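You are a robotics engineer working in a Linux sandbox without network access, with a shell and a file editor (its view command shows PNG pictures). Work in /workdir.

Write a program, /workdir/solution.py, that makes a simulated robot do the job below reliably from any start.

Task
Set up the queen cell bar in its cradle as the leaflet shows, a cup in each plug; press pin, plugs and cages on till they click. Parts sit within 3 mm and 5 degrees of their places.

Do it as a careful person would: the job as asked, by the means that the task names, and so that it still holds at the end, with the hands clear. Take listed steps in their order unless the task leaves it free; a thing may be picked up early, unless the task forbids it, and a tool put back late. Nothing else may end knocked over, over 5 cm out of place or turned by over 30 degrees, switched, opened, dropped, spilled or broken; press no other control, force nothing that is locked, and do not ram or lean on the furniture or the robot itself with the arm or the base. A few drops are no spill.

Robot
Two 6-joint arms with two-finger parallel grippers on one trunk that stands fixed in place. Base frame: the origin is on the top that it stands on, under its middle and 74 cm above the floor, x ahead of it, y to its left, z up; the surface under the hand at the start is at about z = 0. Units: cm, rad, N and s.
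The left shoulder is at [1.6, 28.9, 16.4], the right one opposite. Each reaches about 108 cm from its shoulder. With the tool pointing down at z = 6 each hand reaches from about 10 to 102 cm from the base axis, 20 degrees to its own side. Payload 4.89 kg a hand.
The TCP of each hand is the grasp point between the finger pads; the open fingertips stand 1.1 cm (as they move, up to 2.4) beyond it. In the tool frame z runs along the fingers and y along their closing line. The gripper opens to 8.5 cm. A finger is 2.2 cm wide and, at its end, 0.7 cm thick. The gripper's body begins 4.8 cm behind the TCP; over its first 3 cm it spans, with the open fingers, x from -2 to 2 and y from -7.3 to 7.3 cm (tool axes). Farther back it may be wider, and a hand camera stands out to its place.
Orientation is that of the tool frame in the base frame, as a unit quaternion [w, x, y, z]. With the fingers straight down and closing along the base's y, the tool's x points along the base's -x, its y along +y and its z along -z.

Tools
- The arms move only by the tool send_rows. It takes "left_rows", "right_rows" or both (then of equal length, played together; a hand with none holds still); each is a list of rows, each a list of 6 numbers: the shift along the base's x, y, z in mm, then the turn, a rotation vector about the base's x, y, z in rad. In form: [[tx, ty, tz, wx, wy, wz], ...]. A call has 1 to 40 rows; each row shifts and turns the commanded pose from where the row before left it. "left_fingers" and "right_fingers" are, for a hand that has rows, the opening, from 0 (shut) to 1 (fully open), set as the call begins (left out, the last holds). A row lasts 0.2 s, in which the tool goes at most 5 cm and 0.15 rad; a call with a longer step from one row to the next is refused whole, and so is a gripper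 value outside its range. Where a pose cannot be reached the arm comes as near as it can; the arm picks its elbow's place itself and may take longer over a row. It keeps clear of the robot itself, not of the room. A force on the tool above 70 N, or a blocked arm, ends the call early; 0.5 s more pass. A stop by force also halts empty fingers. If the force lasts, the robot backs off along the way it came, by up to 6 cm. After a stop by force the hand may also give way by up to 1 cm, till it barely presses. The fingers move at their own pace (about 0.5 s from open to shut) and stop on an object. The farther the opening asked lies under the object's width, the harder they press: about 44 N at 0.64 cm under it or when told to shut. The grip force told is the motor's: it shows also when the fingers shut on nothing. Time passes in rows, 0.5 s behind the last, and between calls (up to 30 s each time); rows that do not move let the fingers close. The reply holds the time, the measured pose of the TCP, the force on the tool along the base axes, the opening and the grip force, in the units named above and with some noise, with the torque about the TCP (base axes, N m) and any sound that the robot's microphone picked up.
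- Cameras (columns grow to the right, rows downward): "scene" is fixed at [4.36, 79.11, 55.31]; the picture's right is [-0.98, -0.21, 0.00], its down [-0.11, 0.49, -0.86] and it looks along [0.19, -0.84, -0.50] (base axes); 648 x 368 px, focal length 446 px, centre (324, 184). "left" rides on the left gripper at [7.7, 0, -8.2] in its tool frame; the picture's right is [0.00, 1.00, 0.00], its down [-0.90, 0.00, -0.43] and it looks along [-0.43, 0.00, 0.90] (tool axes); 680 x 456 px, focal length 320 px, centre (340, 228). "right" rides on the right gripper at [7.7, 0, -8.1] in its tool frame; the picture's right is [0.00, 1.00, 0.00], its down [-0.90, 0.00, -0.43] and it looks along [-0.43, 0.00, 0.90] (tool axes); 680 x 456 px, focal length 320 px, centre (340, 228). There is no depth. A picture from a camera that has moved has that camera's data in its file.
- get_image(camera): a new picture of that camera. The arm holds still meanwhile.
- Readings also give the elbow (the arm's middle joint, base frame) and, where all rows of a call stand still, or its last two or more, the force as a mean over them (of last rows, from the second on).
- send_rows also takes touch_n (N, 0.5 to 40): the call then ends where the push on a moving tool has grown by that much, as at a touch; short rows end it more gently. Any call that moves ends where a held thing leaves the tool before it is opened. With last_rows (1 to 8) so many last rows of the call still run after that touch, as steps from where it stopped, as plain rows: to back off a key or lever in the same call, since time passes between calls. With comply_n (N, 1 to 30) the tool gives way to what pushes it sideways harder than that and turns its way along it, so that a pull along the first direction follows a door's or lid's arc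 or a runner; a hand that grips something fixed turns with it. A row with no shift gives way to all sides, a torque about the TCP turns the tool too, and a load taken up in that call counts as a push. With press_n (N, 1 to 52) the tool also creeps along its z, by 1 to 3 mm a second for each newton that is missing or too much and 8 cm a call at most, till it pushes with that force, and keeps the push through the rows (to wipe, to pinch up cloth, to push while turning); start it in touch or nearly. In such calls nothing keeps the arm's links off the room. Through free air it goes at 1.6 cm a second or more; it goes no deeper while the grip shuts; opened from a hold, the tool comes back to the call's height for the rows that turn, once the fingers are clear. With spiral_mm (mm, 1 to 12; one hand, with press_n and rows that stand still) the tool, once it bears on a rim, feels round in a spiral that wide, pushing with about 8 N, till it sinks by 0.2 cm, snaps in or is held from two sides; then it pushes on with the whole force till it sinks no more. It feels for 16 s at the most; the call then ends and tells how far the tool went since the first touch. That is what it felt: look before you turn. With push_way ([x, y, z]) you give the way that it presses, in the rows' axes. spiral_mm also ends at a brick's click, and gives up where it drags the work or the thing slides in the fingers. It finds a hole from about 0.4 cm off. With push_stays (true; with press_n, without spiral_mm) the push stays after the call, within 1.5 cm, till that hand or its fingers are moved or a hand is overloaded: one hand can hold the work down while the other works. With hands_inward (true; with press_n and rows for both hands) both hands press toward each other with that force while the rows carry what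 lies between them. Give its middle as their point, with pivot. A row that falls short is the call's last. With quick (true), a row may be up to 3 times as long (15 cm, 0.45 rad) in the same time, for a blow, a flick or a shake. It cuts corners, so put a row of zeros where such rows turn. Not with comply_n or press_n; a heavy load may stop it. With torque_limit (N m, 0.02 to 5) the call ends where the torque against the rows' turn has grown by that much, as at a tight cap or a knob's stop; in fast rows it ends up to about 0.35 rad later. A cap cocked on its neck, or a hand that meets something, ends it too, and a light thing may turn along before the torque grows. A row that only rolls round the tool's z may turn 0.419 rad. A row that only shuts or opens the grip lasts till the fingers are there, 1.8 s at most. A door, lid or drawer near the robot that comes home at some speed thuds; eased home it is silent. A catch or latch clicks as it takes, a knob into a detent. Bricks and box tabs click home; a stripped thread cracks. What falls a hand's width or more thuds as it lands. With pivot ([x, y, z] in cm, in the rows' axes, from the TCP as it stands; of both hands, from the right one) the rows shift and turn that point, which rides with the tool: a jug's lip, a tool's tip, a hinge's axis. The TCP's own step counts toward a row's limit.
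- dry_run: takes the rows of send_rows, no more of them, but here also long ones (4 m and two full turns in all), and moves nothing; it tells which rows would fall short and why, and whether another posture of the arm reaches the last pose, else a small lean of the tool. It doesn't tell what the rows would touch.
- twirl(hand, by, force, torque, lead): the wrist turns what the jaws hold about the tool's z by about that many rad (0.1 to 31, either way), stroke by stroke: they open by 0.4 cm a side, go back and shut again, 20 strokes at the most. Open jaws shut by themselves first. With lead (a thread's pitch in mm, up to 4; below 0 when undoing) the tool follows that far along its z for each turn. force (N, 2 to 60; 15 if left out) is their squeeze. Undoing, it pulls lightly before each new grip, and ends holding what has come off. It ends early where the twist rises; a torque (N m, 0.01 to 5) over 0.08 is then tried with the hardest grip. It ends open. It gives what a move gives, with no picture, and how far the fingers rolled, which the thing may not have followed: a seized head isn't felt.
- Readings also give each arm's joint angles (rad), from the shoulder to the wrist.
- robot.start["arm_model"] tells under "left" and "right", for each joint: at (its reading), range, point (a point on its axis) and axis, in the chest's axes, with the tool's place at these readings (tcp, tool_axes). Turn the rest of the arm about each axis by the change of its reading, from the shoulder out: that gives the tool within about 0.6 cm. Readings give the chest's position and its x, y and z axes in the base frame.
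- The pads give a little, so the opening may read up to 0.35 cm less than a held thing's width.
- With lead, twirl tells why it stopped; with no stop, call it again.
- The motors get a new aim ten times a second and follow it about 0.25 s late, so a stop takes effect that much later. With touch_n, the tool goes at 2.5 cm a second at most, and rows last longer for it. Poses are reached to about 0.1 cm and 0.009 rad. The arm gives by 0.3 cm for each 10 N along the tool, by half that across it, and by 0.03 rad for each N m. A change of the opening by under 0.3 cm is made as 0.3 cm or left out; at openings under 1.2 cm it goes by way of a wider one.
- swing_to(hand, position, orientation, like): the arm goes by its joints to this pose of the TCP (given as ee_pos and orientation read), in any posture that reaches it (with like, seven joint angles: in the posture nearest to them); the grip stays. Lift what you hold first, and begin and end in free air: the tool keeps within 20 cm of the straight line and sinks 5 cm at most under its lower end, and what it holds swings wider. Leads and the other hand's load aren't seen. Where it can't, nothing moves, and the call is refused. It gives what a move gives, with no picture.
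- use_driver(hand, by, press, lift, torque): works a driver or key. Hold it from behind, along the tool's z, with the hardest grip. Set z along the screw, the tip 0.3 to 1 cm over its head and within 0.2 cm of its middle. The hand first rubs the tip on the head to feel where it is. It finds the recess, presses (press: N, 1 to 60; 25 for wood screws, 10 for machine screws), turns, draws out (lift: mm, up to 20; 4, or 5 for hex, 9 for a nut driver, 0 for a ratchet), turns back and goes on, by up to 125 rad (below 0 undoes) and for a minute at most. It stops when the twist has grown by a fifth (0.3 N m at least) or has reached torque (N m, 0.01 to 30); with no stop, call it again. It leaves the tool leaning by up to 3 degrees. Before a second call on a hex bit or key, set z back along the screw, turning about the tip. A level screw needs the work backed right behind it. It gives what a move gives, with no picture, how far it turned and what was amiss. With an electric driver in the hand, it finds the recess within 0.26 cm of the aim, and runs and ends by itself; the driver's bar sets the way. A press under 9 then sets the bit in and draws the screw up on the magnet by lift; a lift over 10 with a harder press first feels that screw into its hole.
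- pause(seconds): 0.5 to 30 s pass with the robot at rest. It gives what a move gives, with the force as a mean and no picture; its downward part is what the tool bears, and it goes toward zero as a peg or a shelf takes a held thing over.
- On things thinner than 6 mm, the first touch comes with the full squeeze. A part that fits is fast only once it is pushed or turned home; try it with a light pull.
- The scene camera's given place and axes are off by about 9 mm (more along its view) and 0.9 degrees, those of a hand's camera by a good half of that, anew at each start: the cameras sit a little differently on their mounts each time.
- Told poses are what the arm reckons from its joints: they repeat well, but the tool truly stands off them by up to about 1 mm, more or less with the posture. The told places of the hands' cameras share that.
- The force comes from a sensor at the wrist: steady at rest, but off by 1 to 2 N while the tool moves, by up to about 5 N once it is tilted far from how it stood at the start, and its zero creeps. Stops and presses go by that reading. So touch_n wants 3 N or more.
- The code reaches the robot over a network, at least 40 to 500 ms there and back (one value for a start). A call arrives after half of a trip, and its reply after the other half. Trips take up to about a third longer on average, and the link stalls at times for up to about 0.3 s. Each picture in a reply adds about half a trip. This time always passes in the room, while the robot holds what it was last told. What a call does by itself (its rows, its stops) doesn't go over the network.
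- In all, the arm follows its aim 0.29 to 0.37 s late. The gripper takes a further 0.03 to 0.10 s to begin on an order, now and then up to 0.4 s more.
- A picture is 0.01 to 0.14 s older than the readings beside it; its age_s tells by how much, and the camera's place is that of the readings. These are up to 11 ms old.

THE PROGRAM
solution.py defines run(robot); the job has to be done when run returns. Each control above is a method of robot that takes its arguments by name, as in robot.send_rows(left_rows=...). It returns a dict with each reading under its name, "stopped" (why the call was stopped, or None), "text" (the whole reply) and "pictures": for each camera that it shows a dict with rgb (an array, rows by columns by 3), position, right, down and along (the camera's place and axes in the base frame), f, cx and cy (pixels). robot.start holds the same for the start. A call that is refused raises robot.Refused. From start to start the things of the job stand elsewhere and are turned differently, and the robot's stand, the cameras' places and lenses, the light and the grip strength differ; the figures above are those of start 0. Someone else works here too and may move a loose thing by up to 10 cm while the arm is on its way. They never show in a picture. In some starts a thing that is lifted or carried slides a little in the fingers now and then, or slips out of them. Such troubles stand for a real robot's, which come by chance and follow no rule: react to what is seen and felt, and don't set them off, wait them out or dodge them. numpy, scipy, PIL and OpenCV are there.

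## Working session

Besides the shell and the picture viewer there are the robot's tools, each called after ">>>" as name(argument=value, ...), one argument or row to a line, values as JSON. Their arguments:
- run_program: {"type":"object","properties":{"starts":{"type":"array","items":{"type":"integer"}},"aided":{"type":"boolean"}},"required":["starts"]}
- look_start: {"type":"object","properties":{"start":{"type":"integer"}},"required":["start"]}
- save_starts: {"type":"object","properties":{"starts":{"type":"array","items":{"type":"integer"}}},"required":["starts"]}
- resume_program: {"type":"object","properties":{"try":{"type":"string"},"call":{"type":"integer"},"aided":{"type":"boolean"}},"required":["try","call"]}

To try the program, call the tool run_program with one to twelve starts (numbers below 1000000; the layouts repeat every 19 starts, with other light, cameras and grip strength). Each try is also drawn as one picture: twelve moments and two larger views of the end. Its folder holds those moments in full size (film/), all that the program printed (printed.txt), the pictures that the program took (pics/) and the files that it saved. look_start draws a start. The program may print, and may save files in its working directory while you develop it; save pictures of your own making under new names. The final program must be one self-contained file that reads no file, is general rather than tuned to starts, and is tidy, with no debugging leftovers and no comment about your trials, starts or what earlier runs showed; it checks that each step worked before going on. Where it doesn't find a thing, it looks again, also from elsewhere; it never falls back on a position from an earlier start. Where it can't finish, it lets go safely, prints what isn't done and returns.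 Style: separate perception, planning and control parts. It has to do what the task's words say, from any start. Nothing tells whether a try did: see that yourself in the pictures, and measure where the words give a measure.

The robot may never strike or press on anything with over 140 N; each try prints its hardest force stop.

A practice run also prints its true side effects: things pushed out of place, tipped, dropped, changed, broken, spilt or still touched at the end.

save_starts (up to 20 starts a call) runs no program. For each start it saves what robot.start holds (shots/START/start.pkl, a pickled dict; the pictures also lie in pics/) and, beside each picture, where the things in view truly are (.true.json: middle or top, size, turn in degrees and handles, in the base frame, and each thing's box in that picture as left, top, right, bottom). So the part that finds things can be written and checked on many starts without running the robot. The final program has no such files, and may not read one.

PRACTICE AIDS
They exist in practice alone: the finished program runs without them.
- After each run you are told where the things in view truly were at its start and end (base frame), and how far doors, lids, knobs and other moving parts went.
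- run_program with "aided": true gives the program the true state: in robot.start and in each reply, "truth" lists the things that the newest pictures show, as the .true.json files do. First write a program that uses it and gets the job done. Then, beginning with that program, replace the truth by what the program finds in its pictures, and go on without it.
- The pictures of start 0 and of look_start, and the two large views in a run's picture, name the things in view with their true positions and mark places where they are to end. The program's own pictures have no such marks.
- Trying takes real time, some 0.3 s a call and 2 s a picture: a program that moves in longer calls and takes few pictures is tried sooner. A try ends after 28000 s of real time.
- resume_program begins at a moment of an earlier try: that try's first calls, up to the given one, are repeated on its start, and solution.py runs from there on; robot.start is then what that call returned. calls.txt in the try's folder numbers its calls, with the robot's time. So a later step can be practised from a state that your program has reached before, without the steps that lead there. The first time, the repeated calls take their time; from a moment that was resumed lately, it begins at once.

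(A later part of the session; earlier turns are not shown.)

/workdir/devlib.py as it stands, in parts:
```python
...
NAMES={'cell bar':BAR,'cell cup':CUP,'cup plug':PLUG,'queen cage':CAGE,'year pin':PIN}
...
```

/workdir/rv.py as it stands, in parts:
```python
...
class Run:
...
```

>>> run_program(
  starts=[0,4,5,7,11,14],
  aided=true,
)

```text
start 0: the program ran to its end; ended at 889 s after 462 calls; force stops 0; side effects: cell cage on the floor; picture: runs/023_start0/film.png
truly, at the start (base frame, cm): cell bar middle [21.9, -23.5, 0.9], turned 77.0 degrees; cell cup middle [48.3, 0.6, 0.9], turned -151.0 degrees; cell cup middle [47.1, 9.3, 0.9], turned 25.0 degrees; cell cup middle [20.2, 26.3, 0.9], turned -109.0 degrees; cell cup middle [29.5, 31.5, 0.9], turned 136.0 degrees; cup plug middle [17.1, 4.7, 1.1], turned 133.0 degrees; queen cage middle [51.1, -25.8, 1.5], turned -92.0 degrees; cup plug middle [29.3, 35.8, 1.1], turned -63.0 degrees; queen cage middle [32.6, -23.8, 1.5], turned -165.0 degrees; cup plug middle [15.9, 31.4, 1.1], turned 176.0 degrees; queen cage middle [58.0, -29.9, 1.5], turned -69.0 degrees; cup plug middle [43.4, 16.0, 1.1], turned -178.0 degrees; queen cage middle [27.4, -46.1, 1.5], turned -34.0 degrees; year pin middle [41.7, -35.8, 0.8], turned -63.0 degrees; leaflet middle [65.7, -0.8, 13.3], turned -85.0 degrees
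truly, at the end (base frame, cm): cell bar middle [37.5, 0.0, 3.5], turned 90.0 degrees; cell cup middle [47.9, 0.2, 0.6], turned 133.0 degrees; cell cup middle [55.6, -1.5, 1.0], turned -135.0 degrees; cell cup middle [19.4, 8.3, 0.6], turned -97.0 degrees; cell cup middle [37.2, 12.4, 4.5], turned 100.0 degrees; cup plug middle [43.4, -6.3, 1.2], turned -45.0 degrees; queen cage middle [49.4, -5.7, 1.5], turned -84.0 degrees; cup plug middle [37.5, -3.5, 4.8], turned -139.0 degrees; queen cage middle [32.6, -23.8, 1.5], turned -165.0 degrees; cup plug middle [37.5, 9.5, 4.8], turned -154.0 degrees; queen cage middle [43.7, -5.4, 1.4], turned 164.0 degrees; cup plug middle [37.5, 3.5, 4.8], turned 108.0 degrees; year pin middle [37.5, 0.0, 3.8], turned -136.0 degrees; leaflet middle [65.7, -0.8, 13.3], turned -85.0 degrees
The pin: the fingers shut to 0.00 cm on what should be 1.58 cm wide.
INJECT drop cup [40.1 -6.9  7.8]
INJECT drop cup [39.4 -0.9  8.1]
INJECT drop cup [35.3  6.3  8.5]
INJECT drop cup [36.3 12.7  8.5]
INJECT drop cage [37.4 -9.5 12.7]
INJECT drop cage [39.7 -6.7 11.3]
INJECT drop cage [36.7  5.8 12.7]

start 4: the program ran to its end; ended at 662 s after 434 calls; force stops 0; side effects: none; picture: runs/023_start4/film.png
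truly, at the start (base frame, cm): cell bar middle [22.6, -12.1, 0.9], turned 62.0 degrees; cell cup middle [55.7, 19.1, 0.9], turned 100.0 degrees; cup plug middle [24.7, 5.6, 1.1], turned -41.0 degrees; queen cage middle [44.3, -16.1, 1.5], turned 60.0 degrees; cup plug middle [30.2, 9.2, 1.1], turned 129.0 degrees; queen cage middle [31.1, -44.3, 1.5], turned 159.0 degrees; cup plug middle [38.0, 25.7, 1.1], turned 116.0 degrees; queen cage middle [43.1, -28.8, 1.5], turned 12.0 degrees; cup plug middle [23.4, 15.5, 1.1], turned -111.0 degrees; queen cage middle [45.5, -38.7, 1.5], turned 172.0 degrees; year pin middle [24.9, -32.8, 0.8], turned -72.0 degrees; leaflet middle [63.9, -19.5, 13.3], turned -96.0 degrees; top bar middle [49.9, 50.5, 0.9], turned -90.0 degrees; top bar middle [44.6, 50.5, 0.9], turned -90.0 degrees; top bar middle [39.3, 50.5, 0.9], turned -90.0 degrees; bottom bar middle [34.0, 51.0, 0.5], turned -90.0 degrees
truly, at the end (base frame, cm): cell bar middle [37.6, -10.0, 3.7], turned 90.0 degrees; cell cup middle [42.1, -11.2, 0.6], turned -174.0 degrees; cell cup middle [38.1, -6.6, 6.3], turned -34.0 degrees; cell cup middle [27.4, 2.8, 0.6], turned 91.0 degrees; cell cup middle [45.5, -12.9, 0.6], turned -168.0 degrees; cup plug middle [45.3, -22.2, 1.3], turned -167.0 degrees; queen cage middle [47.6, -17.1, 1.5], turned -22.0 degrees; cup plug middle [37.8, -6.5, 4.9], turned 68.0 degrees; cup plug middle [37.8, -0.5, 4.9], turned 73.0 degrees; queen cage middle [55.0, -51.5, 1.5], turned 125.0 degrees; cup plug middle [37.8, -13.5, 4.9], turned -156.0 degrees; queen cage middle [46.0, -23.9, 1.5], turned 20.0 degrees; year pin middle [37.6, -10.0, 4.0], turned -91.0 degrees; leaflet middle [63.9, -19.5, 13.3], turned -96.0 degrees
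The plug: the fingers shut to 1.25 cm on what should be 2.10 cm wide.
INJECT drop cup [ 39.1 -16.    8.7]
INJECT drop cup [ 37.5 -13.5   9.1]
INJECT drop cup [37.6 -6.5  9.1]
INJECT drop cup [35.9  2.9  8.6]
INJECT drop cage [ 37.6 -19.5  12.7]

start 5: the program ran to its end; ended at 645 s after 381 calls; force stops 0; side effects: none; picture: runs/023_start5/film.png
truly, at the start (base frame, cm): cell bar middle [23.5, 5.4, 0.9], turned 79.0 degrees; cell cup middle [41.5, 5.1, 0.9], turned -69.0 degrees; cell cup middle [13.8, 21.1, 0.9], turned 59.0 degrees; cell cup middle [15.7, 27.4, 0.9], turned 10.0 degrees; cell cup middle [17.4, 16.1, 0.9], turned -94.0 degrees; cup plug middle [43.6, 31.0, 1.1], turned 52.0 degrees; queen cage middle [31.8, -34.2, 1.5], turned -110.0 degrees; cup plug middle [26.2, 31.0, 1.1], turned -150.0 degrees; queen cage middle [19.8, -17.3, 1.5], turned -5.0 degrees; cup plug middle [47.2, 22.5, 1.1], turned -116.0 degrees; queen cage middle [8.4, -6.7, 1.5], turned 84.0 degrees; cup plug middle [14.9, 3.6, 1.1], turned 111.0 degrees; queen cage middle [38.2, -25.1, 1.5], turned 18.0 degrees; year pin middle [18.1, -28.7, 0.8], turned 107.0 degrees; leaflet middle [57.6, -3.1, 13.3], turned -98.0 degrees
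truly, at the end (base frame, cm): cell bar middle [32.5, -5.0, 3.5], turned 90.0 degrees; cell cup middle [32.6, -14.5, 4.5], turned -85.0 degrees; cell cup middle [20.2, 7.0, 0.9], turned -73.0 degrees; cell cup middle [20.4, 9.9, 0.9], turned 170.0 degrees; cell cup middle [32.6, -8.4, 4.5], turned -103.0 degrees; cup plug middle [23.4, -19.4, 1.1], turned -25.0 degrees; queen cage middle [31.8, -34.2, 1.5], turned -110.0 degrees; cup plug middle [26.2, 31.0, 1.1], turned -150.0 degrees; queen cage middle [25.1, -22.1, 3.6], turned 81.0 degrees; cup plug middle [37.4, -4.9, 1.1], turned -62.0 degrees; queen cage middle [8.4, -6.7, 1.5], turned 84.0 degrees; cup plug middle [20.5, 2.7, 1.0], turned 84.0 degrees; queen cage middle [39.0, -14.0, 2.0], turned -129.0 degrees; year pin middle [18.1, -28.7, 0.8], turned 107.0 degrees; leaflet middle [57.6, -3.1, 13.3], turned -98.0 degrees
INJECT drop plug [ 32.6 -14.5   7.7]
INJECT drop plug [34.2 -5.1  7.3]
INJECT drop plug [29.9 -0.7  7.2]
INJECT drop plug [30.6  2.2  6.9]
INJECT drop cup [ 32.6 -14.4   9.1]
INJECT drop cup [32.5 -8.4  9.1]
INJECT drop cup [30.1  1.3  8.5]
INJECT drop cup [28.3 10.2  7.8]
INJECT drop cage [ 31.  -15.5  11. ]
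INJECT drop cage [ 34.2 -11.1  12.4]

start 7: the program ran to its end; ended at 816 s after 440 calls; force stops 0; side effects: none; picture: runs/023_start7/film.png
truly, at the start (base frame, cm): cell bar middle [22.2, 19.7, 0.9], turned -100.0 degrees; cell cup middle [54.0, -8.7, 0.9], turned -116.0 degrees; cell cup middle [46.1, 4.1, 0.9], turned 126.0 degrees; cell cup middle [48.1, -1.0, 0.9], turned 98.0 degrees; cup plug middle [34.9, 25.4, 1.1], turned 143.0 degrees; queen cage middle [21.0, -11.1, 1.5], turned 29.0 degrees; cup plug middle [30.6, 1.9, 1.1], turned 93.0 degrees; queen cage middle [51.7, -16.3, 1.5], turned 134.0 degrees; cup plug middle [45.3, 32.3, 1.1], turned 29.0 degrees; queen cage middle [44.3, -7.2, 1.5], turned 64.0 degrees; cup plug middle [30.1, -18.9, 1.1], turned 163.0 degrees; queen cage middle [36.9, -41.6, 1.5], turned 167.0 degrees; year pin middle [50.8, -38.1, 0.8], turned 92.0 degrees; leaflet middle [68.1, -12.6, 13.3], turned -89.0 degrees; top bar middle [49.9, 50.5, 0.9], turned -90.0 degrees; top bar middle [44.6, 50.5, 0.9], turned -90.0 degrees
truly, at the end (base frame, cm): cell bar middle [37.5, -10.0, 3.5], turned -90.0 degrees; cell cup middle [37.5, -6.5, 6.2], turned 14.0 degrees; cell cup middle [37.5, -13.5, 6.2], turned 104.0 degrees; cell cup middle [37.4, -19.4, 6.4], turned 80.0 degrees; cup plug middle [37.5, -19.5, 4.8], turned 83.0 degrees; queen cage middle [32.1, -13.9, 2.1], turned 46.0 degrees; cup plug middle [37.5, -0.5, 4.8], turned 138.0 degrees; queen cage middle [37.5, -19.5, 7.3], turned 110.0 degrees; cup plug middle [37.5, -6.5, 4.8], turned 44.0 degrees; queen cage middle [37.5, -6.5, 7.3], turned -29.0 degrees; cup plug middle [37.5, -13.5, 4.8], turned -138.0 degrees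; queen cage middle [36.9, -41.6, 1.5], turned 167.0 degrees; year pin middle [37.5, -10.0, 3.8], turned -92.0 degrees; leaflet middle [68.1, -12.6, 13.3], turned -89.0 degrees
INJECT drop cup [ 37.5 -19.5   9.1]
INJECT drop cup [ 37.4 -13.5   9.2]
INJECT drop cup [37.5 -6.5  9.2]
INJECT drop cup [37.5 -0.5  9.2]
INJECT drop cage [ 38.2 -19.2  12.2]
INJECT drop cage [ 36.1 -13.2  11.9]
INJECT drop cage [37.4 -6.6 12.8]

start 11: the program ran to its end; ended at 800 s after 449 calls; force stops 0; side effects: none; picture: runs/023_start11/film.png
truly, at the start (base frame, cm): cell bar middle [51.9, 5.7, 0.9], turned 92.0 degrees; cell cup middle [21.0, 40.4, 0.9], turned 146.0 degrees; cell cup middle [52.5, 24.3, 0.9], turned 20.0 degrees; cell cup middle [44.9, 31.9, 0.9], turned -9.0 degrees; cell cup middle [34.7, 42.2, 0.9], turned 141.0 degrees; cup plug middle [20.8, 29.0, 1.1], turned 68.0 degrees; queen cage middle [41.1, -23.1, 1.5], turned 11.0 degrees; cup plug middle [9.7, 25.5, 1.1], turned 142.0 degrees; queen cage middle [52.9, -34.9, 1.5], turned 20.0 degrees; cup plug middle [44.0, -5.4, 1.1], turned -31.0 degrees; queen cage middle [29.5, -4.2, 1.5], turned -112.0 degrees; cup plug middle [32.6, 13.5, 1.1], turned -96.0 degrees; queen cage middle [49.1, -26.5, 1.5], turned -106.0 degrees; year pin middle [42.6, -36.4, 0.8], turned -19.0 degrees; leaflet middle [66.8, 0.2, 13.3], turned -93.0 degrees
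truly, at the end (base frame, cm): cell bar middle [37.6, 0.0, 3.7], turned 90.0 degrees; cell cup middle [35.8, 19.5, 0.9], turned 153.0 degrees; cell cup middle [39.4, -4.1, 1.6], turned 94.0 degrees; cell cup middle [20.7, -9.1, 0.6], turned -129.0 degrees; cell cup middle [50.2, -2.4, 0.6], turned 89.0 degrees; cup plug middle [37.8, -3.5, 5.0], turned 38.0 degrees; queen cage middle [45.2, -10.9, 1.5], turned 104.0 degrees; cup plug middle [37.8, 3.5, 5.0], turned -172.0 degrees; queen cage middle [48.2, 6.0, 1.5], turned -85.0 degrees; cup plug middle [37.9, -9.6, 5.1], turned -94.0 degrees; cup plug middle [37.8, 9.5, 5.0], turned -126.0 degrees; queen cage middle [47.8, -15.8, 1.5], turned 62.0 degrees; year pin middle [37.6, 0.0, 4.0], turned -73.0 degrees; leaflet middle [66.8, 0.2, 13.3], turned -93.0 degrees
INJECT drop cup [38.8 -6.1  8.6]
INJECT drop cup [37.2  0.3  9.1]
INJECT drop cup [37.4  3.5  9.1]
INJECT drop cup [33.8 16.4  8. ]
INJECT drop cage [ 38.5 -10.8  12. ]
INJECT drop cage [38.7 -6.3 12.5]
INJECT drop cage [37.1  2.9 12.6]
INJECT drop cage [40.2  4.1 12.5]

start 14: the program ran to its end; ended at 817 s after 449 calls; force stops 0; side effects: none; picture: runs/023_start14/film.png
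truly, at the start (base frame, cm): cell bar middle [18.7, -0.7, 0.9], turned -119.0 degrees; cell cup middle [18.1, 22.1, 0.9], turned -82.0 degrees; cell cup middle [42.0, 14.9, 0.9], turned 114.0 degrees; cup plug middle [45.4, 39.0, 1.1], turned 158.0 degrees; queen cage middle [41.5, -21.7, 1.5], turned 102.0 degrees; cup plug middle [32.6, 21.4, 1.1], turned -91.0 degrees; cup plug middle [27.1, 24.6, 1.1], turned -15.0 degrees; queen cage middle [46.2, -10.2, 1.5], turned -134.0 degrees; cup plug middle [10.3, 27.5, 1.1], turned 170.0 degrees; queen cage middle [42.5, -34.7, 1.5], turned -177.0 degrees; year pin middle [24.9, -22.6, 0.8], turned 170.0 degrees; leaflet middle [62.5, -9.4, 13.3], turned -91.0 degrees
truly, at the end (base frame, cm): cell bar middle [32.5, -5.0, 3.5], turned -90.0 degrees; cell cup middle [32.4, -8.5, 4.5], turned -99.0 degrees; cell cup middle [32.5, 4.5, 4.5], turned -72.0 degrees; cell cup middle [21.8, -4.5, 0.6], turned 111.0 degrees; cell cup middle [32.5, -1.4, 4.5], turned 32.0 degrees; cup plug middle [32.6, -12.2, 4.7], turned 94.0 degrees; queen cage middle [50.7, -19.4, 1.5], turned 107.0 degrees; cup plug middle [32.5, 1.7, 4.7], turned -130.0 degrees; queen cage middle [42.8, -9.3, 1.5], turned 130.0 degrees; cup plug middle [31.9, -4.9, 4.7], turned -43.0 degrees; queen cage middle [46.2, -17.0, 1.4], turned 169.0 degrees; cup plug middle [24.9, 8.1, 1.1], turned 121.0 degrees; queen cage middle [43.0, -15.9, 1.5], turned 169.0 degrees; year pin middle [26.4, -6.3, 1.0], turned -152.0 degrees; leaflet middle [62.5, -9.4, 13.3], turned -91.0 degrees
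INJECT drop pin [32.3 -5.9 10.1]
INJECT drop plug [ 33.4 -10.6   7.4]
INJECT drop plug [31.8 -4.8  7.8]
INJECT drop plug [32.5  1.8  7.8]
INJECT drop plug [27.6  9.7  7. ]
INJECT drop cup [ 33.6 -10.8   8.4]
INJECT drop cup [32.6 -8.5  9.1]
INJECT drop cup [32.5 -1.5  9.2]
INJECT drop cup [32.5  4.5  9.1]
INJECT drop cage [ 34.6 -13.8  11.2]
INJECT drop cage [ 33.6 -11.7  11.3]
INJECT drop cage [34.5 -6.4 13.6]
```

```bash
cd /workdir && cat > t17.py <<'E'
from rv import *
for s in (0,4,5,7,11,14):
    R=Run(f'023_start{s}'); seen=set(); out=[]
    for n,v in R.V.items():
        for x in v['truth'] or []:
            if x['name'] in NAMES:
                k=(x['name'],tuple(x['centre']),x['tilt'])
                usual={'cell bar':(0.9,3.5),'cell cup':(0.9,6.2),'cup plug':(1.1,4.8),'queen cage':(1.5,7.2),'year pin':(0.8,3.8)}[x['name']]
                ok=x['centre'][2] in usual and (x['tilt'] in (0,1) or x['name'] in('queen cage','year pin') and 88<x['tilt']<93)
                held=np.linalg.norm(np.array(x['centre'])-v['tool'][0])<4.5
                if k not in seen and not ok and not held: out.append(f"#{n} {x['name'].split()[1]} {x['centre']} t{x['tilt']}")
                seen.add(k)
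    print(s,'; '.join(out))
E
python t17.py
```

```text
0 #28 pin [37.5, -0.1, 4.3] t6; #42 cup [47.9, 0.2, 0.6] t90; #46 cup [55.6, -1.5, 1.0] t130; #50 cup [19.4, 8.3, 0.6] t90; #54 cup [36.5, 12.3, 4.5] t0; #58 cage [37.5, -9.5, 7.3] t0; #60 bar [37.6, 0.0, 3.7] t11; #60 cup [36.8, 12.3, 4.8] t11; #60 plug [37.9, -9.5, 5.0] t11; #60 plug [37.9, -3.5, 5.0] t12; #60 plug [37.9, 9.5, 5.0] t12; #60 cage [38.6, -9.3, 7.5] t16; #60 plug [37.9, 3.5, 5.0] t11; #60 pin [37.7, 0.0, 4.0] t11; #61 bar [37.6, 0.0, 3.7] t12; #61 cup [36.8, 12.3, 4.8] t12; #61 plug [38.0, -9.6, 5.1] t21; #61 cage [40.0, -10.5, 7.3] t42; #61 plug [37.9, 3.5, 5.0] t12; #61 pin [37.7, 0.0, 4.0] t12; #62 plug [37.5, -9.3, 5.0] t8; #62 cage [37.2, -7.4, 7.8] t33; #64 cup [36.9, 12.3, 4.5] t0; #64 plug [37.5, -9.4, 5.0] t8; #65 cup [37.2, 12.3, 4.5] t0; #65 plug [37.4, -9.5, 5.3] t30; #65 cage [37.4, -9.5, 7.3] t0; #66 cup [37.2, 12.4, 4.5] t0; #66 plug [43.4, -6.3, 1.2] t81; #66 cage [43.7, -5.4, 1.4] t91; #70 cage [-15.8, -30.8, -72.5] t91
4 #24 pin [37.5, -10.1, 4.3] t6; #40 cup [43.3, -12.5, 0.6] t90; #44 cup [42.1, -11.2, 0.6] t90; #44 cup [45.5, -12.9, 0.6] t90; #48 cup [37.6, -6.5, 6.1] t0; #52 cup [27.4, 2.8, 0.6] t90; #56 cup [37.5, -6.5, 6.1] t0; #56 cage [37.5, -19.5, 7.3] t0; #59 bar [37.6, -10.0, 3.7] t9; #59 cup [38.1, -6.6, 6.3] t9; #59 plug [45.3, -22.2, 1.3] t90; #59 plug [37.8, -6.5, 4.9] t9; #59 plug [37.8, -0.5, 4.9] t9; #59 plug [37.8, -13.5, 4.9] t9; #59 pin [37.6, -10.0, 4.0] t9
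5 #24 plug [23.4, -19.4, 1.1] t65; #28 plug [37.4, -4.9, 1.1] t180; #36 plug [20.5, 2.7, 1.1] t90; #40 cup [32.6, -14.4, 4.5] t0; #44 cup [32.6, -8.4, 4.5] t0; #48 cup [20.2, 7.0, 0.9] t180; #48 plug [20.5, 2.7, 1.0] t90; #52 cup [20.4, 9.9, 0.9] t180; #56 cup [32.6, -14.5, 4.5] t45; #56 cage [25.1, -22.1, 3.6] t180; #60 cage [39.0, -14.0, 2.0] t100
7 #25 pin [37.5, -10.1, 4.3] t6; #51 cup [10.7, -4.6, 0.9] t180; #55 cup [38.5, -19.1, 6.4] t128; #55 cage [38.9, -18.8, 7.9] t25; #56 cup [37.4, -19.3, 6.4] t85; #56 cage [37.5, -19.5, 7.3] t0; #57 bar [37.6, -10.0, 3.7] t9; #57 cup [38.0, -6.5, 6.3] t9; #57 cup [38.0, -13.5, 6.3] t9; #57 cup [38.3, -19.6, 6.5] t90; #57 plug [37.8, -19.5, 4.9] t9; #57 plug [37.8, -0.5, 4.9] t8; #57 cage [39.1, -19.7, 7.4] t25; #57 plug [37.8, -6.5, 4.9] t9; #57 plug [37.8, -13.5, 4.9] t9; #57 pin [37.6, -10.0, 3.9] t9; #59 cup [37.4, -19.4, 6.4] t85; #59 cage [32.1, -13.9, 2.1] t102; #63 cup [37.6, -6.7, 6.4] t27; #63 cage [38.3, -7.4, 7.7] t21; #65 cage [37.5, -6.5, 7.3] t0
11 #25 pin [37.6, -0.1, 4.3] t9; #39 cup [39.4, -0.7, 2.0] t132; #43 cup [37.3, 0.1, 5.6] t0; #51 cup [35.8, 19.5, 0.9] t180; #55 bar [37.6, 0.0, 3.7] t10; #55 cup [39.4, -5.5, 1.6] t90; #55 cup [38.1, 3.5, 6.3] t10; #55 cup [50.2, -2.4, 0.6] t90; #55 plug [37.8, -3.5, 5.0] t10; #55 plug [37.8, 3.5, 5.0] t10; #55 plug [37.9, -9.6, 5.1] t16; #55 plug [37.8, 9.5, 5.0] t11; #55 pin [37.6, 0.0, 4.0] t10; #59 cup [39.4, -4.1, 1.6] t90; #59 plug [37.8, 9.5, 5.0] t10; #63 cup [20.7, -9.1, 0.6] t90; #63 cage [10.7, -33.4, 1.4] t91
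14 #24 pin [26.5, -6.8, 1.0] t180; #28 plug [33.4, -11.0, 4.7] t0; #32 plug [31.9, -4.9, 4.7] t0; #36 plug [32.5, 1.7, 4.7] t0; #40 plug [24.9, 8.1, 1.1] t90; #44 cup [21.8, -4.5, 0.6] t90; #44 pin [26.4, -6.3, 1.0] t180; #48 cup [32.6, -8.4, 4.5] t0; #52 cup [32.5, -1.4, 4.5] t0; #56 cup [32.5, 4.5, 4.5] t0; #64 plug [33.2, -10.8, 4.7] t0; #64 cage [45.8, -16.8, 1.4] t91; #64 cage [42.9, -15.7, 1.4] t91; #72 cup [32.4, -8.5, 4.5] t0; #72 plug [32.6, -12.2, 4.7] t0; #72 cage [46.2, -17.0, 1.4] t91
```

```bash
cd /workdir && ls && wc -l src/*.py && cat src/a_head.py src/b_view.py
```

```text
__pycache__
build.py
cal0.npy
core.py
core0.py
dev.py
devlib.py
e1.py
e2.py
e3.py
ed.py
exp_bar.py
exp_close.py
exp_parts.py
exp_survey.py
fit_cradle.py
fit_cradle2.py
fit_dims.py
fit_fing.py
fit_parts.py
inject.py
lg.sh
lib0.py
lib1.py
mont.py
pics
rec.py
runs
rv.py
seg.sh
shots
sm.py
solution.py
src
start0
t1.py
t10.py
t11.py
t12.py
t13.py
t14.py
t15.py
t16.py
t17.py
t2.py
t3.py
t4.py
t5.py
t6.py
t7.py
t7b.py
t8.py
t9.py
v
  337 src/a_head.py
  193 src/b_view.py
  240 src/c_find.py
  169 src/c_world.py
   87 src/d_kin.py
  134 src/e_plan.py
  267 src/f_grasp.py
  204 src/g_ctrl.py
  353 src/h_job.py
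 1984 total
"""Sets up the queen cell bar: bar into the cradle, then pin, plugs, cups and cages.

Lengths are in cm, angles in rad, forces in N.  The file has five parts:
shapes (what the things and the hand look like), perception (pictures to
poses), planning (grasps and paths that touch nothing), control (the arms)
and the job itself.
"""
import contextlib
import functools
import itertools
from dataclasses import dataclass

import cv2
import numpy as np
from scipy.spatial import cKDTree
from scipy.spatial.transform import Rotation

# =============================================================================
# Shapes
# =============================================================================

UP = np.array([0.0, 0.0, 1.0])
TOOL_DOWN = np.diag([-1.0, 1.0, -1.0])
UPRIGHT, LYING, INVERTED = 1, 0, -1


def turn(vector):
    return Rotation.from_rotvec(vector).as_matrix()


def unit(vector):
    return vector / (np.linalg.norm(vector, axis=-1, keepdims=True) + 1e-12)


def wrap(angle):
    return (angle + np.pi) % (2 * np.pi) - np.pi


def heading(yaw):
    return np.array([np.cos(yaw), np.sin(yaw), 0.0])


def tool_axes(yaw, tilt=0.0, roll=0.0):
    """Tool orientation; a positive tilt raises the camera's side of the hand."""
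    return Rotation.from_euler("ZYX", [yaw, tilt, roll]).as_matrix() @ TOOL_DOWN


def tool_angles(axes):
    return Rotation.from_matrix(axes @ TOOL_DOWN).as_euler("ZYX")


@dataclass(eq=False)
class Pose:
    p: np.ndarray
    R: np.ndarray

    def __matmul__(self, other):
        return Pose(self.p + self.R @ other.p, self.R @ other.R)

    def inverse(self):
        return Pose(-self.R.T @ self.p, self.R.T)

    def apply(self, points):
        return points @ self.R.T + self.p

    def shifted(self, shift):
        return Pose(self.p + shift, self.R)

    def is_near(self, other, distance, angle):
        return np.linalg.norm(self.p - other.p) < distance and np.sum(self.R * other.R) > 1 + 2 * np.cos(angle)

    @property
    def axis(self):
        return self.R[:, 2]

    @property
    def yaw(self):
        return np.arctan2(self.R[1, 0], self.R[0, 0])


def level_pose(x, y, z, yaw=0.0):
    return Pose(np.array([x, y, z], float), turn(UP * yaw))


def axis_pose(foot, axis):
    """Pose of a round part from the middle of its foot and its axis."""
    z = unit(np.asarray(axis, float))
    y = unit(np.cross(UP, z)) if abs(z[2]) < 0.999 else unit(np.cross(z, [1.0, 0.0, 0.0]))
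    return Pose(np.asarray(foot, float), np.column_stack([np.cross(y, z), y, z]))


def stacked(poses):
    return np.array([pose.p for pose in poses]), np.array([pose.R for pose in poses])


def circle(x, radius, z, count):
    """Points and tangents of a level circle."""
    a = (np.arange(count) + 0.5) * 2 * np.pi / count
    c, s = np.cos(a), np.sin(a)
    return np.column_stack([x + radius * c, radius * s, np.full(count, z)]), np.column_stack([-s, c, 0 * c])


def segment(a, b, pitch):
    """Points and tangents of a straight edge, without its ends."""
    a, b = np.array(a, float), np.array(b, float)
    count = int(np.linalg.norm(b - a) / pitch) + 1
    t = 0.05 + 0.9 * (np.arange(count)[:, None] + 0.5) / count
    return a + t * (b - a), np.tile(unit(b - a), (count, 1))


def corners(box):
    return np.array(list(itertools.product(*zip(*box))), float)


class Shape:
    """A union of boxes (two corners) and upright cylinders (x, radius, from z, to z), with round edges (x, radius, z)."""

    def __init__(self, name, boxes=(), cylinders=(), rings=(), pitch=0.25):
        self.name, self.boxes, self.cylinders, self.pitch = name, boxes, cylinders, pitch
        self.solids = [corners(box) for box in boxes]
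        self.solids += [np.vstack([circle(x, r, z, 24)[0] for z in ends]) for x, r, *ends in cylinders]
        self.rims = [segment(a, b, pitch) for box in boxes
                     for a, b in itertools.combinations(corners(box), 2) if np.sum(a != b) == 1]
        self.rims += [circle(x, r, z, max(12, int(2 * np.pi * r / pitch))) for x, r, z in rings]
        self.cloud = self.surface_points()

    def surface_points(self, pitch=0.35):
        def steps(a, b):
            return np.linspace(a, b, int((b - a) / pitch) + 2)

        points = []
        for lo, hi in self.boxes:
            grid = np.stack(np.meshgrid(*map(steps, lo, hi)), axis=-1).reshape(-1, 3)
            points.append(grid[((grid == hi) | (grid == lo)).any(1)])
        for x, r, *ends in self.cylinders:
            rings = [(r, z) for z in steps(*ends)] + [(q, z) for q in steps(0, r)[:-1] for z in ends]
            points += [circle(x, q, z, int(2 * np.pi * q / pitch) + 2)[0] for q, z in rings]
        return np.vstack(points)

    def hides(self, points, eye):
        """Which points, in the shape's frame, the shape hides from the eye."""
        rays = eye - points
        rays[np.abs(rays) < 1e-9] = 1e-9
        hidden = np.zeros(len(points), bool)
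        for lo, hi in self.boxes:
            a, b = (np.add(lo, 0.01) - points) / rays, (np.subtract(hi, 0.01) - points) / rays
            hidden |= np.minimum(a, b).max(1).clip(0) < np.maximum(a, b).min(1)
        square = (rays[:, :2] ** 2).sum(1)
        for x, r, bottom, top in self.cylinders:
            offset = points[:, :2] - (x, 0)
            middle = -(offset * rays[:, :2]).sum(1) / square
            half = np.sqrt((middle ** 2 - ((offset ** 2).sum(1) - (r - 0.01) ** 2) / square).clip(0))
            a, b = (bottom - 0.001 - points[:, 2]) / rays[:, 2], (top - 0.002 - points[:, 2]) / rays[:, 2]
            enter, leave = np.maximum(np.minimum(a, b), middle - half), np.minimum(np.maximum(a, b), middle + half)
            hidden |= enter.clip(0.002) < leave
        return hidden

    def edges(self, eye):
        """Points and tangents of the edges and outlines that the eye can see."""
        lines = list(self.rims)
        for x, r, bottom, top in self.cylinders:
            bearing = np.arctan2(eye[1], eye[0] - x)
            spread = np.arccos(min(1, r / (np.hypot(eye[0] - x, eye[1]) + 1e-9)))
            for side in (bearing - spread, bearing + spread):
                foot = r * heading(side) + (x, 0, 0)
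                lines.append(segment(foot + bottom * UP, foot + top * UP, self.pitch))
        points, tangents = (np.vstack(column) for column in zip(*lines))
        seen = ~self.hides(points, eye)
        return points[seen], tangents[seen]


class RoundPart(Shape):
    """A small part, round about z, which runs from its foot to its top.

    profile: radius and z of its corners.  mouth: the same for its opening.
    band: from which z to which the fingers take it.  floor: the lowest z for
    a fingertip while it goes home.  home: its foot's height over the bar's
    underside when seated.  hover: how far over that it is clear of all.
    squeeze: how far under its width the fingers are set.  press: the force
    that seats it.  stances: how it can rest on the table, the usual way first.
    short: how far over home the fingers leave it, to be pressed on from above.
    """

    def __init__(self, name, colour, profile, mouth, band, floor, home, hover, squeeze, press, clicks, stances, short=0.0):
        self.radius, self.length = max(r for r, _ in profile), profile[-1][1]
        cylinders = [(0, min(a[0], b[0]), a[1], b[1]) for a, b in zip(profile, profile[1:]) if b[1] > a[1]]
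        super().__init__(name, cylinders=cylinders, rings=[(0, *ring) for ring in profile + mouth],
                         pitch=0.18 * self.radius)
        self.colour, self.band, self.floor, self.home, self.hover = colour, band, floor, home, hover
        self.squeeze, self.press, self.clicks, self.stances, self.short = squeeze, press, clicks, stances, short
        self.width = 2 * max(r for r, z in profile if z == band[1])
        self.middle = UP * self.length / 2
        self.is_slender = profile[0][0] < 0.5
        self.spheres = np.array([(0, 0, z, 1.15 * self.radius) for z in np.linspace(
            0.6 * self.radius, self.length - 0.6 * self.radius, round(self.length / self.radius))])

    def resting(self, stance, x, y, yaw=0.0, level=0.0):
        """Its pose on a level surface, given its middle and, if it lies, the way to its top."""
        axis = heading(yaw) if stance == LYING else stance * UP
        height = self.radius if stance == LYING else self.length / 2
        return axis_pose(np.array([x, y, level + height]) - axis * self.length / 2, axis)


class Bar(Shape):
    """The cell bar: x along it, z up from its underside."""

    RINGS = (-9.5, -3.5, 3.5, 9.5)

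    def __init__(self):
        super().__init__("bar", boxes=[((-14.5, -1.25, 0), (14.5, 1.25, 1.0))],
                         cylinders=[(x, 1.25, 1.0, 1.8) for x in self.RINGS],
                         rings=[(x, *ring) for x in self.RINGS for ring in ((1.25, 1.0), (1.25, 1.8), (0.82, 1.8))]
                         + [(0, 0.3, 1.0)], pitch=0.4)
        self.colour, self.width, self.squeeze, self.press, self.clicks = "cream", 2.5, 0.7, 12, False
        self.floor, self.home, self.hover, self.stances, self.short = 0.15, 0.0, 3.0, (UPRIGHT,), 0.0
        self.middle, self.is_slender = 0.9 * UP, False
        self.spheres = np.array([(x, y, 0.9, 1.0) for x in np.linspace(-13.7, 13.7, 24) for y in (-0.4, 0.4)])

    @staticmethod
    def resting(stance, x, y, yaw=0.0):
        return level_pose(x, y, 0, yaw)


class Leaflet:
    """The standing leaflet: x along its lower edge, y toward its reader."""

    def __init__(self):
        profile = np.array([(9.65, 0), (-3.9, 26.5), (-9.65, 0)])
        self.solids = [np.array([(x, y, z) for x in (-21, 21) for y, z in profile])]
        shares = np.linspace(0, 1, 40)[:, None]
        slopes = np.vstack([foot + shares * (profile[1] - foot) for foot in profile[::2]])
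        ends = np.vstack([np.linspace(a, b, 20) for a, b in zip(slopes[:40], slopes[40:])])
        self.cloud = np.array([(x, *point) for x in np.linspace(-21, 21, 56) for point in slopes]
                              + [(x, *point) for x in (-21, 21) for point in ends])


def cradle_boxes():
    boxes = [((-16.96, -3.78, 0.25), (16.96, 3.78, 1.0)), ((-14.54, -0.99, 1.0), (14.54, 0.99, 2.6))]
    for end in (1, -1):
        spans = [((14.54, -2.16), (15.95, 2.16)), ((12.62, 1.3), (14.54, 2.16)), ((12.62, -2.16), (14.54, -1.3))]
        for (x0, y0), (x1, y1) in spans:
            boxes.append(((min(end * x0, end * x1), y0, 1.0), (max(end * x0, end * x1), y1, 3.43)))
    return boxes


LEAFLET = Leaflet()
CRADLE = Shape("cradle", boxes=cradle_boxes(), pitch=0.6)
RAIL_TOP = 2.6
BAR = Bar()
PIN = RoundPart("pin", "blue", [(0.18, 0), (0.29, 0.12), (0.29, 0.8), (0.79, 0.8), (0.79, 1.9), (0.68, 2.0)], [],
                band=(0.8, 1.9), floor=0.45, home=0.2, hover=3.0, squeeze=1.58, press=17, clicks=True,
                stances=(LYING, INVERTED), short=0.45)
PLUG = RoundPart("plug", "cream", [(0.8, 0), (0.8, 0.7), (1.05, 0.7), (1.05, 1.55), (0.8, 1.55), (0.8, 2.2)],
                 [(0.5, 2.2)], band=(0.7, 1.55), floor=0.9, home=1.1, hover=3.0, squeeze=0.8, press=25, clicks=True,
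                 stances=(UPRIGHT, LYING, INVERTED))
CUP = RoundPart("cup", "brown", [(0.36, 0), (0.47, 0.12), (0.47, 0.62), (0.59, 0.62), (0.59, 1.7)], [(0.43, 1.7)],
                band=(0.62, 1.7), floor=0.8, home=2.7, hover=3.0, squeeze=0.25, press=6, clicks=False,
                stances=(UPRIGHT, LYING, INVERTED))
CAGE = RoundPart("cage", "orange", [(1.5, 0), (1.5, 1.38), (1.43, 1.38), (1.43, 6.5), (1.43, 7.22)], [(1.3, 0)],
                 band=(1.38, 7.22), floor=3.6, home=1.0, hover=5.5, squeeze=0.7, press=25, clicks=True,
                 stances=(LYING, UPRIGHT, INVERTED))


@dataclass(eq=False)
class Thing:
    shape: Shape
    pose: Pose
    detail: float = 0.0  # pixels per cm in the picture that the pose is from

    @property
    def stance(self):
        return round(self.pose.axis[2])

    @property
    def is_usual(self):
        return self.stance == self.shape.stances[0]

    @property
    def middle(self):
        return self.pose.apply(self.shape.middle)

    @property
    def cloud(self):
        return self.pose.apply(self.shape.cloud)

    @property
    def spheres(self):
        return np.column_stack([self.pose.apply(self.shape.spheres[:, :3]), self.shape.spheres[:, 3]])

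    def overlaps(self, other):
        a, b = self.spheres[:, None], other.spheres
        return (np.linalg.norm(a[..., :3] - b[:, :3], axis=2) < 0.65 * (a[..., 3] + b[:, 3])).any()


def fingertip(opening):
    """How far the fingertips stand beyond the TCP; the fingers swing on parallel links."""
    return np.sqrt(5.7 ** 2 - (0.5 * opening - 0.65) ** 2) - 3.32


PAD_HALF_WIDTH = 1.1
FULL_OPENING = 8.5
CAMERA_MOUNT = Pose(np.array([7.7, 0.0, -8.1]), Rotation.from_euler("zyx", [np.pi / 2, -0.445, 0]).as_matrix())


def hand_spheres(opening):
    """Rows of x, y, z, radius in the tool frame: (the two pads, the rest of the hand)."""
    tip, gap = fingertip(opening), opening / 2
    pads, rest = [], []
    for side in (1, -1):
        pads += [(x, side * (gap + y), tip, 0.0) for x in (-1.1, 0, 1.1) for y in (0, 0.72)]
        pads += [(x, side * (gap + 0.36), tip - z, 0.37) for x in (-0.75, 0, 0.75) for z in (0.37, 1, 1.7, 2.5, 3.3)]
        pads += [(x, side * (gap + y), tip - z, 0.55) for x in (-0.3, 0.3) for y, z in ((0.7, 1.5), (0.9, 2.4), (1, 3.3))]
        joint, knuckle = np.array([gap + 1.5, tip - 4.8]), np.array([5.8, -7.4])
        for y, z in np.linspace(joint, knuckle, 4):
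            rest += [(x, side * y, z, 1.5) for x in (-0.5, 0.5)]
        rest += [(0, side * 2.6, -6.9, 2.2), (0, side * 4.2, -9.2, 2.2)]
    rest += [(0, 0, -6.9, 2.2), (0, 0, -10.6, 4.0), (0, 0, -13.0, 4.2)]
    rest += [(8.4, 0, -9.6, 2.3), (5.3, 0, -11.3, 1.6), (-4.0, 0, -9.4, 1.9), (-4.0, 0, -11.6, 1.9)]
    return np.array(pads), np.array(rest)


def finger_solids(opening):
    """Corners, in the tool frame, of convex solids that cover the fingers and their links."""
    tip, gap = fingertip(opening), opening / 2
    solids = []
    for side in ((1, 1, 1), (1, -1, 1)):
        pad = corners(((-1.15, gap, tip - 3.8), (1.15, gap + 0.75, tip)))
        back = corners(((-0.9, gap + 0.3, tip - 5.6), (0.9, gap + 2.0, tip - 2.6)))
        joint = corners(((-1.0, gap + 0.6, tip - 5.8), (1.0, gap + 2.3, tip - 4.1)))
        knuckle = corners(((-1.0, 4.8, -8.2), (1.0, 7.0, -6.6)))
        link = corners(((-2.0, 0.6, -8.2), (2.0, 2.4, -7.0)))
        solids += [np.vstack(parts) * side for parts in ((pad,), (pad[::2], back, pad[1::2] * (0.7, 1, 1) + (0, 0.3, -0.6)),
                                                         (joint, knuckle), (joint, link))]
    return solids


BALL = unit(np.array([v for v in itertools.product((-1, 0, 1), repeat=3) if any(v)], float)) * 1.1


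# =============================================================================
# Perception
# =============================================================================

class Camera:
    """What is learnt about a hand camera: how it sits, how high its arm truly stands, its colours."""

    def __init__(self):
        self.correction = Pose(np.zeros(3), np.eye(3))
        self.lift = np.zeros(3)
        self.table_tone = None


class View:
    """One picture, with its pixels sorted by colour."""

    def __init__(self, picture, camera, tool, opening, robot_spheres):
        axes = np.column_stack([picture["right"], picture["down"], picture["along"]])
        self.told = Pose(np.array(picture["position"], float), Rotation.from_matrix(axes).as_matrix())
        self.camera, self.tool, self.opening, self.robot_spheres = camera, tool, opening, robot_spheres
        self.focal, self.centre = picture["f"], np.array([picture["cx"], picture["cy"]]) - 0.5
        rgb = np.asarray(picture["rgb"], np.float32)
        self.size = rgb.shape[:2]
        self.lab = cv2.cvtColor(cv2.GaussianBlur(rgb, (0, 0), 0.6) / 255, cv2.COLOR_RGB2Lab) * np.float32([1, 1.5, 1])
        self.colours = self.sort_colours(cv2.GaussianBlur(rgb, (0, 0), 0.8))
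        self.robot_mask = None, None

    def sort_colours(self, rgb):
        """Colours are told by their ratios, measured against the table's."""
        log = np.log(rgb + 8)
        ratios = log[..., [0, 2]] - log[..., [1]]
        if self.camera.table_tone is None:
            lit = ratios[rgb[..., 1] > 0.8 * np.median(rgb[..., 1])]
            self.camera.table_tone = np.median(lit[lit[:, 0] < np.percentile(lit[:, 0], 10) + 0.08], axis=0)
        red, blue = np.moveaxis(ratios - self.camera.table_tone, 2, 0)
        self.blueness = blue
        table = (red < 0.15) & (np.abs(blue) < 0.27)
        light = rgb[..., 1] / (np.median(rgb[..., 1][table]) if table.any() else 100)
        orange = (blue < -0.55) & (red > 0.55)
        brown = (red + 0.5 * blue > 0.36) & (red > 0.38) & ~orange
        plain = ~table & ~orange & ~brown & (blue < 0.27)
        cream = plain & ((light > 0.85) | (light > 0.45) & (blue < -0.1))
        return {"table": table, "blue": blue >= 0.27, "orange": orange, "brown": brown,
                "cream": cream, "dark": plain & ~cream}

    @property
    def blocked(self):
        """Pixels that the fingers or the arms may cover."""
        if self.robot_mask[0] is not self.camera.correction:
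            self.robot_mask = self.camera.correction, self.draw_robot()
        return self.robot_mask[1]

    def draw_robot(self):
        mask = np.zeros(self.size, np.uint8)
        for solid in finger_solids(self.opening):
            self.fill(mask, self.tool.apply(solid))
        mask = cv2.dilate(mask, np.ones((9, 9), np.uint8))
        local = self.pose.inverse().apply(self.robot_spheres[:, :3])
        for centre, depth, radius in zip(self.robot_spheres[:, :3], local[:, 2], self.robot_spheres[:, 3]):
            if depth > radius + 1:
                self.fill(mask, centre + radius * BALL)
        return mask > 0

    @property
    def pose(self):
        return (self.told @ self.camera.correction).shifted(self.camera.lift)

    def project(self, points, pose=None):
        pose = pose or self.pose
        local = (points - pose.p) @ pose.R
        return self.focal * local[..., :2] / local[..., 2:].clip(0.3) + self.centre

    def on_level(self, pixels, z):
        """Where the rays of these pixels meet the level z."""
        flat = (np.asarray(pixels, float) - self.centre) / self.focal
        pose = self.pose
        rays = np.concatenate([flat, np.ones(flat.shape[:-1] + (1,))], axis=-1) @ pose.R.T
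        return pose.p + rays * (z - pose.p[2]) / np.minimum(rays[..., 2:], -1e-3)

    def scale_at(self, point):
        """Pixels per cm."""
        return self.focal / max(1.0, (point - self.pose.p) @ self.pose.axis)

    def detail_at(self, point):
        """Pixels per cm of table top, foreshortening included."""
        return self.scale_at(point) * unit(self.pose.p - point)[2]

    def inside(self, pixels, margin=2):
        return ((pixels > margin) & (pixels < np.array(self.size[::-1]) - 1 - margin)).all(-1)

    def read(self, mask, pixels):
        columns, rows = np.moveaxis(np.clip(np.rint(pixels), 0, np.array(self.size[::-1]) - 1).astype(int), -1, 0)
        return mask[rows, columns]

    def shows(self, points):
        pixels = self.project(points)
        return self.inside(pixels) & ~self.read(self.blocked, pixels)

    def fill(self, mask, solid):
        """Paints a convex solid, given by its corners, into a mask."""
        pose = self.pose
        depth = (solid - pose.p) @ pose.axis - 1.0
        front, back = solid[depth > 0], solid[depth <= 0]
        if not len(front):
            return
        near, far = depth[depth > 0, None, None], depth[None, depth <= 0, None]
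        cut = (front[:, None] + (back[None] - front[:, None]) * near / (near - far)).reshape(-1, 3)
        hull = cv2.convexHull(np.rint(8 * self.project(np.vstack([front, cut]))).astype(np.int32))
        cv2.fillConvexPoly(mask, hull, 1, shift=3)

    def silhouette(self, things, grown=0):
        mask = np.zeros(self.size, np.uint8)
        for thing in things:
            for solid in thing.shape.solids:
                self.fill(mask, thing.pose.apply(solid))
        return cv2.dilate(mask, np.ones((2 * grown + 1,) * 2, np.uint8)) > 0

    def sample(self, pixels):
        grid = pixels.reshape(len(pixels), -1, 2).astype(np.float32)
        values = cv2.remap(self.lab, grid, None, cv2.INTER_LINEAR, borderMode=cv2.BORDER_REPLICATE)
        return values.reshape(pixels.shape[:-1] + (3,))


def perpendicular(directions):
    return unit(directions)[..., ::-1] * (-1, 1)


class EdgeMatch:
    """The edges of a thing's model, each paired with the nearest strong edge in a picture."""

    def __init__(self, view, thing, reach, blocked, shift=0.0):
        self.view = view
        points, tangents = thing.shape.edges(thing.pose.inverse().apply(view.pose.p))
        pixels = view.project(thing.pose.apply(points))
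        normals = perpendicular(view.project(thing.pose.apply(points + 0.01 * tangents)) - pixels)
        pixels = pixels + shift
        self.expected = len(points)
        seen = view.inside(pixels, 3) & ~view.read(blocked, pixels)
        self.points, self.normals, pixels = points[seen], normals[seen], pixels[seen]
        self.offsets, self.strength = self.search(pixels, reach) if seen.any() else (np.zeros(0), np.zeros(0))
        self.found = pixels + self.offsets[:, None] * self.normals
        self.weights = (self.strength / 5).clip(0, 1) * (self.strength > 1.2)

    def search(self, pixels, reach):
        steps = np.arange(-reach - 1, reach + 1.01, 0.5)
        across = pixels[:, None] + steps[:, None] * self.normals[:, None]
        along = perpendicular(self.normals)[:, None]
        profile = sum(self.view.sample(across + k * along) for k in (-1, 0, 1)) / 3
        slope = np.linalg.norm(profile[:, 2:] - profile[:, :-2], axis=2)
        before, here, after = slope[:, :-2], slope[:, 1:-1], slope[:, 2:]
        merit = np.sqrt(here) * ((here >= before) & (here >= after)) * np.exp(-(steps[2:-2] / reach) ** 2)
        best = np.arange(len(pixels)), merit.argmax(1)
        between = 0.25 * (before - after)[best] / np.minimum((before - 2 * here + after)[best], -1e-6)
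        return steps[2:-2][best[1]] + between.clip(-0.5, 0.5), here[best] * (merit[best] > 0)

    def errors(self, pose, camera_pose=None):
        pixels = self.view.project(pose.apply(self.points), camera_pose)
        return ((pixels - self.found) * self.normals).sum(1) * self.weights

    @property
    def support(self):
        """For each edge point, from 0 to 1, how well the picture bears it out."""
        return self.weights * np.exp(-(self.offsets / 1.2) ** 2)


def improve(errors, x, prior, spread, scale):
    """One Gauss-Newton step in which errors well over the scale count little."""
    base = errors(x)
    slopes = np.column_stack([(errors(x + step) - base) / 1e-4 for step in 1e-4 * np.eye(len(x))])
    step = np.zeros(len(x))
    for _ in range(8):
        weighted = slopes.T / (1 + ((base + slopes @ step) / scale) ** 2)
        step = -np.linalg.solve(weighted @ slopes + np.diag(spread ** -2.0), weighted @ base + (x - prior) / spread ** 2)
    return x + step


def refine(views, shape, pose_of, start, spread, reaches, blocked=None):
    """Moves a model, by the parameters of pose_of, till its edges lie on the pictures' edges."""
    x = np.array(start, float)
    blocked = blocked or [view.blocked for view in views]
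    for reach in reaches:
        matches = [EdgeMatch(view, Thing(shape, pose_of(x)), reach, mask) for view, mask in zip(views, blocked)]

        def errors(y):
            pose = pose_of(y)
            return np.concatenate([match.errors(pose) for match in matches])

        x = improve(errors, x, start, np.array(spread, float), max(0.5, reach / 3))
    return x, [EdgeMatch(view, Thing(shape, pose_of(x)), 2, mask) for view, mask in zip(views, blocked)]
```

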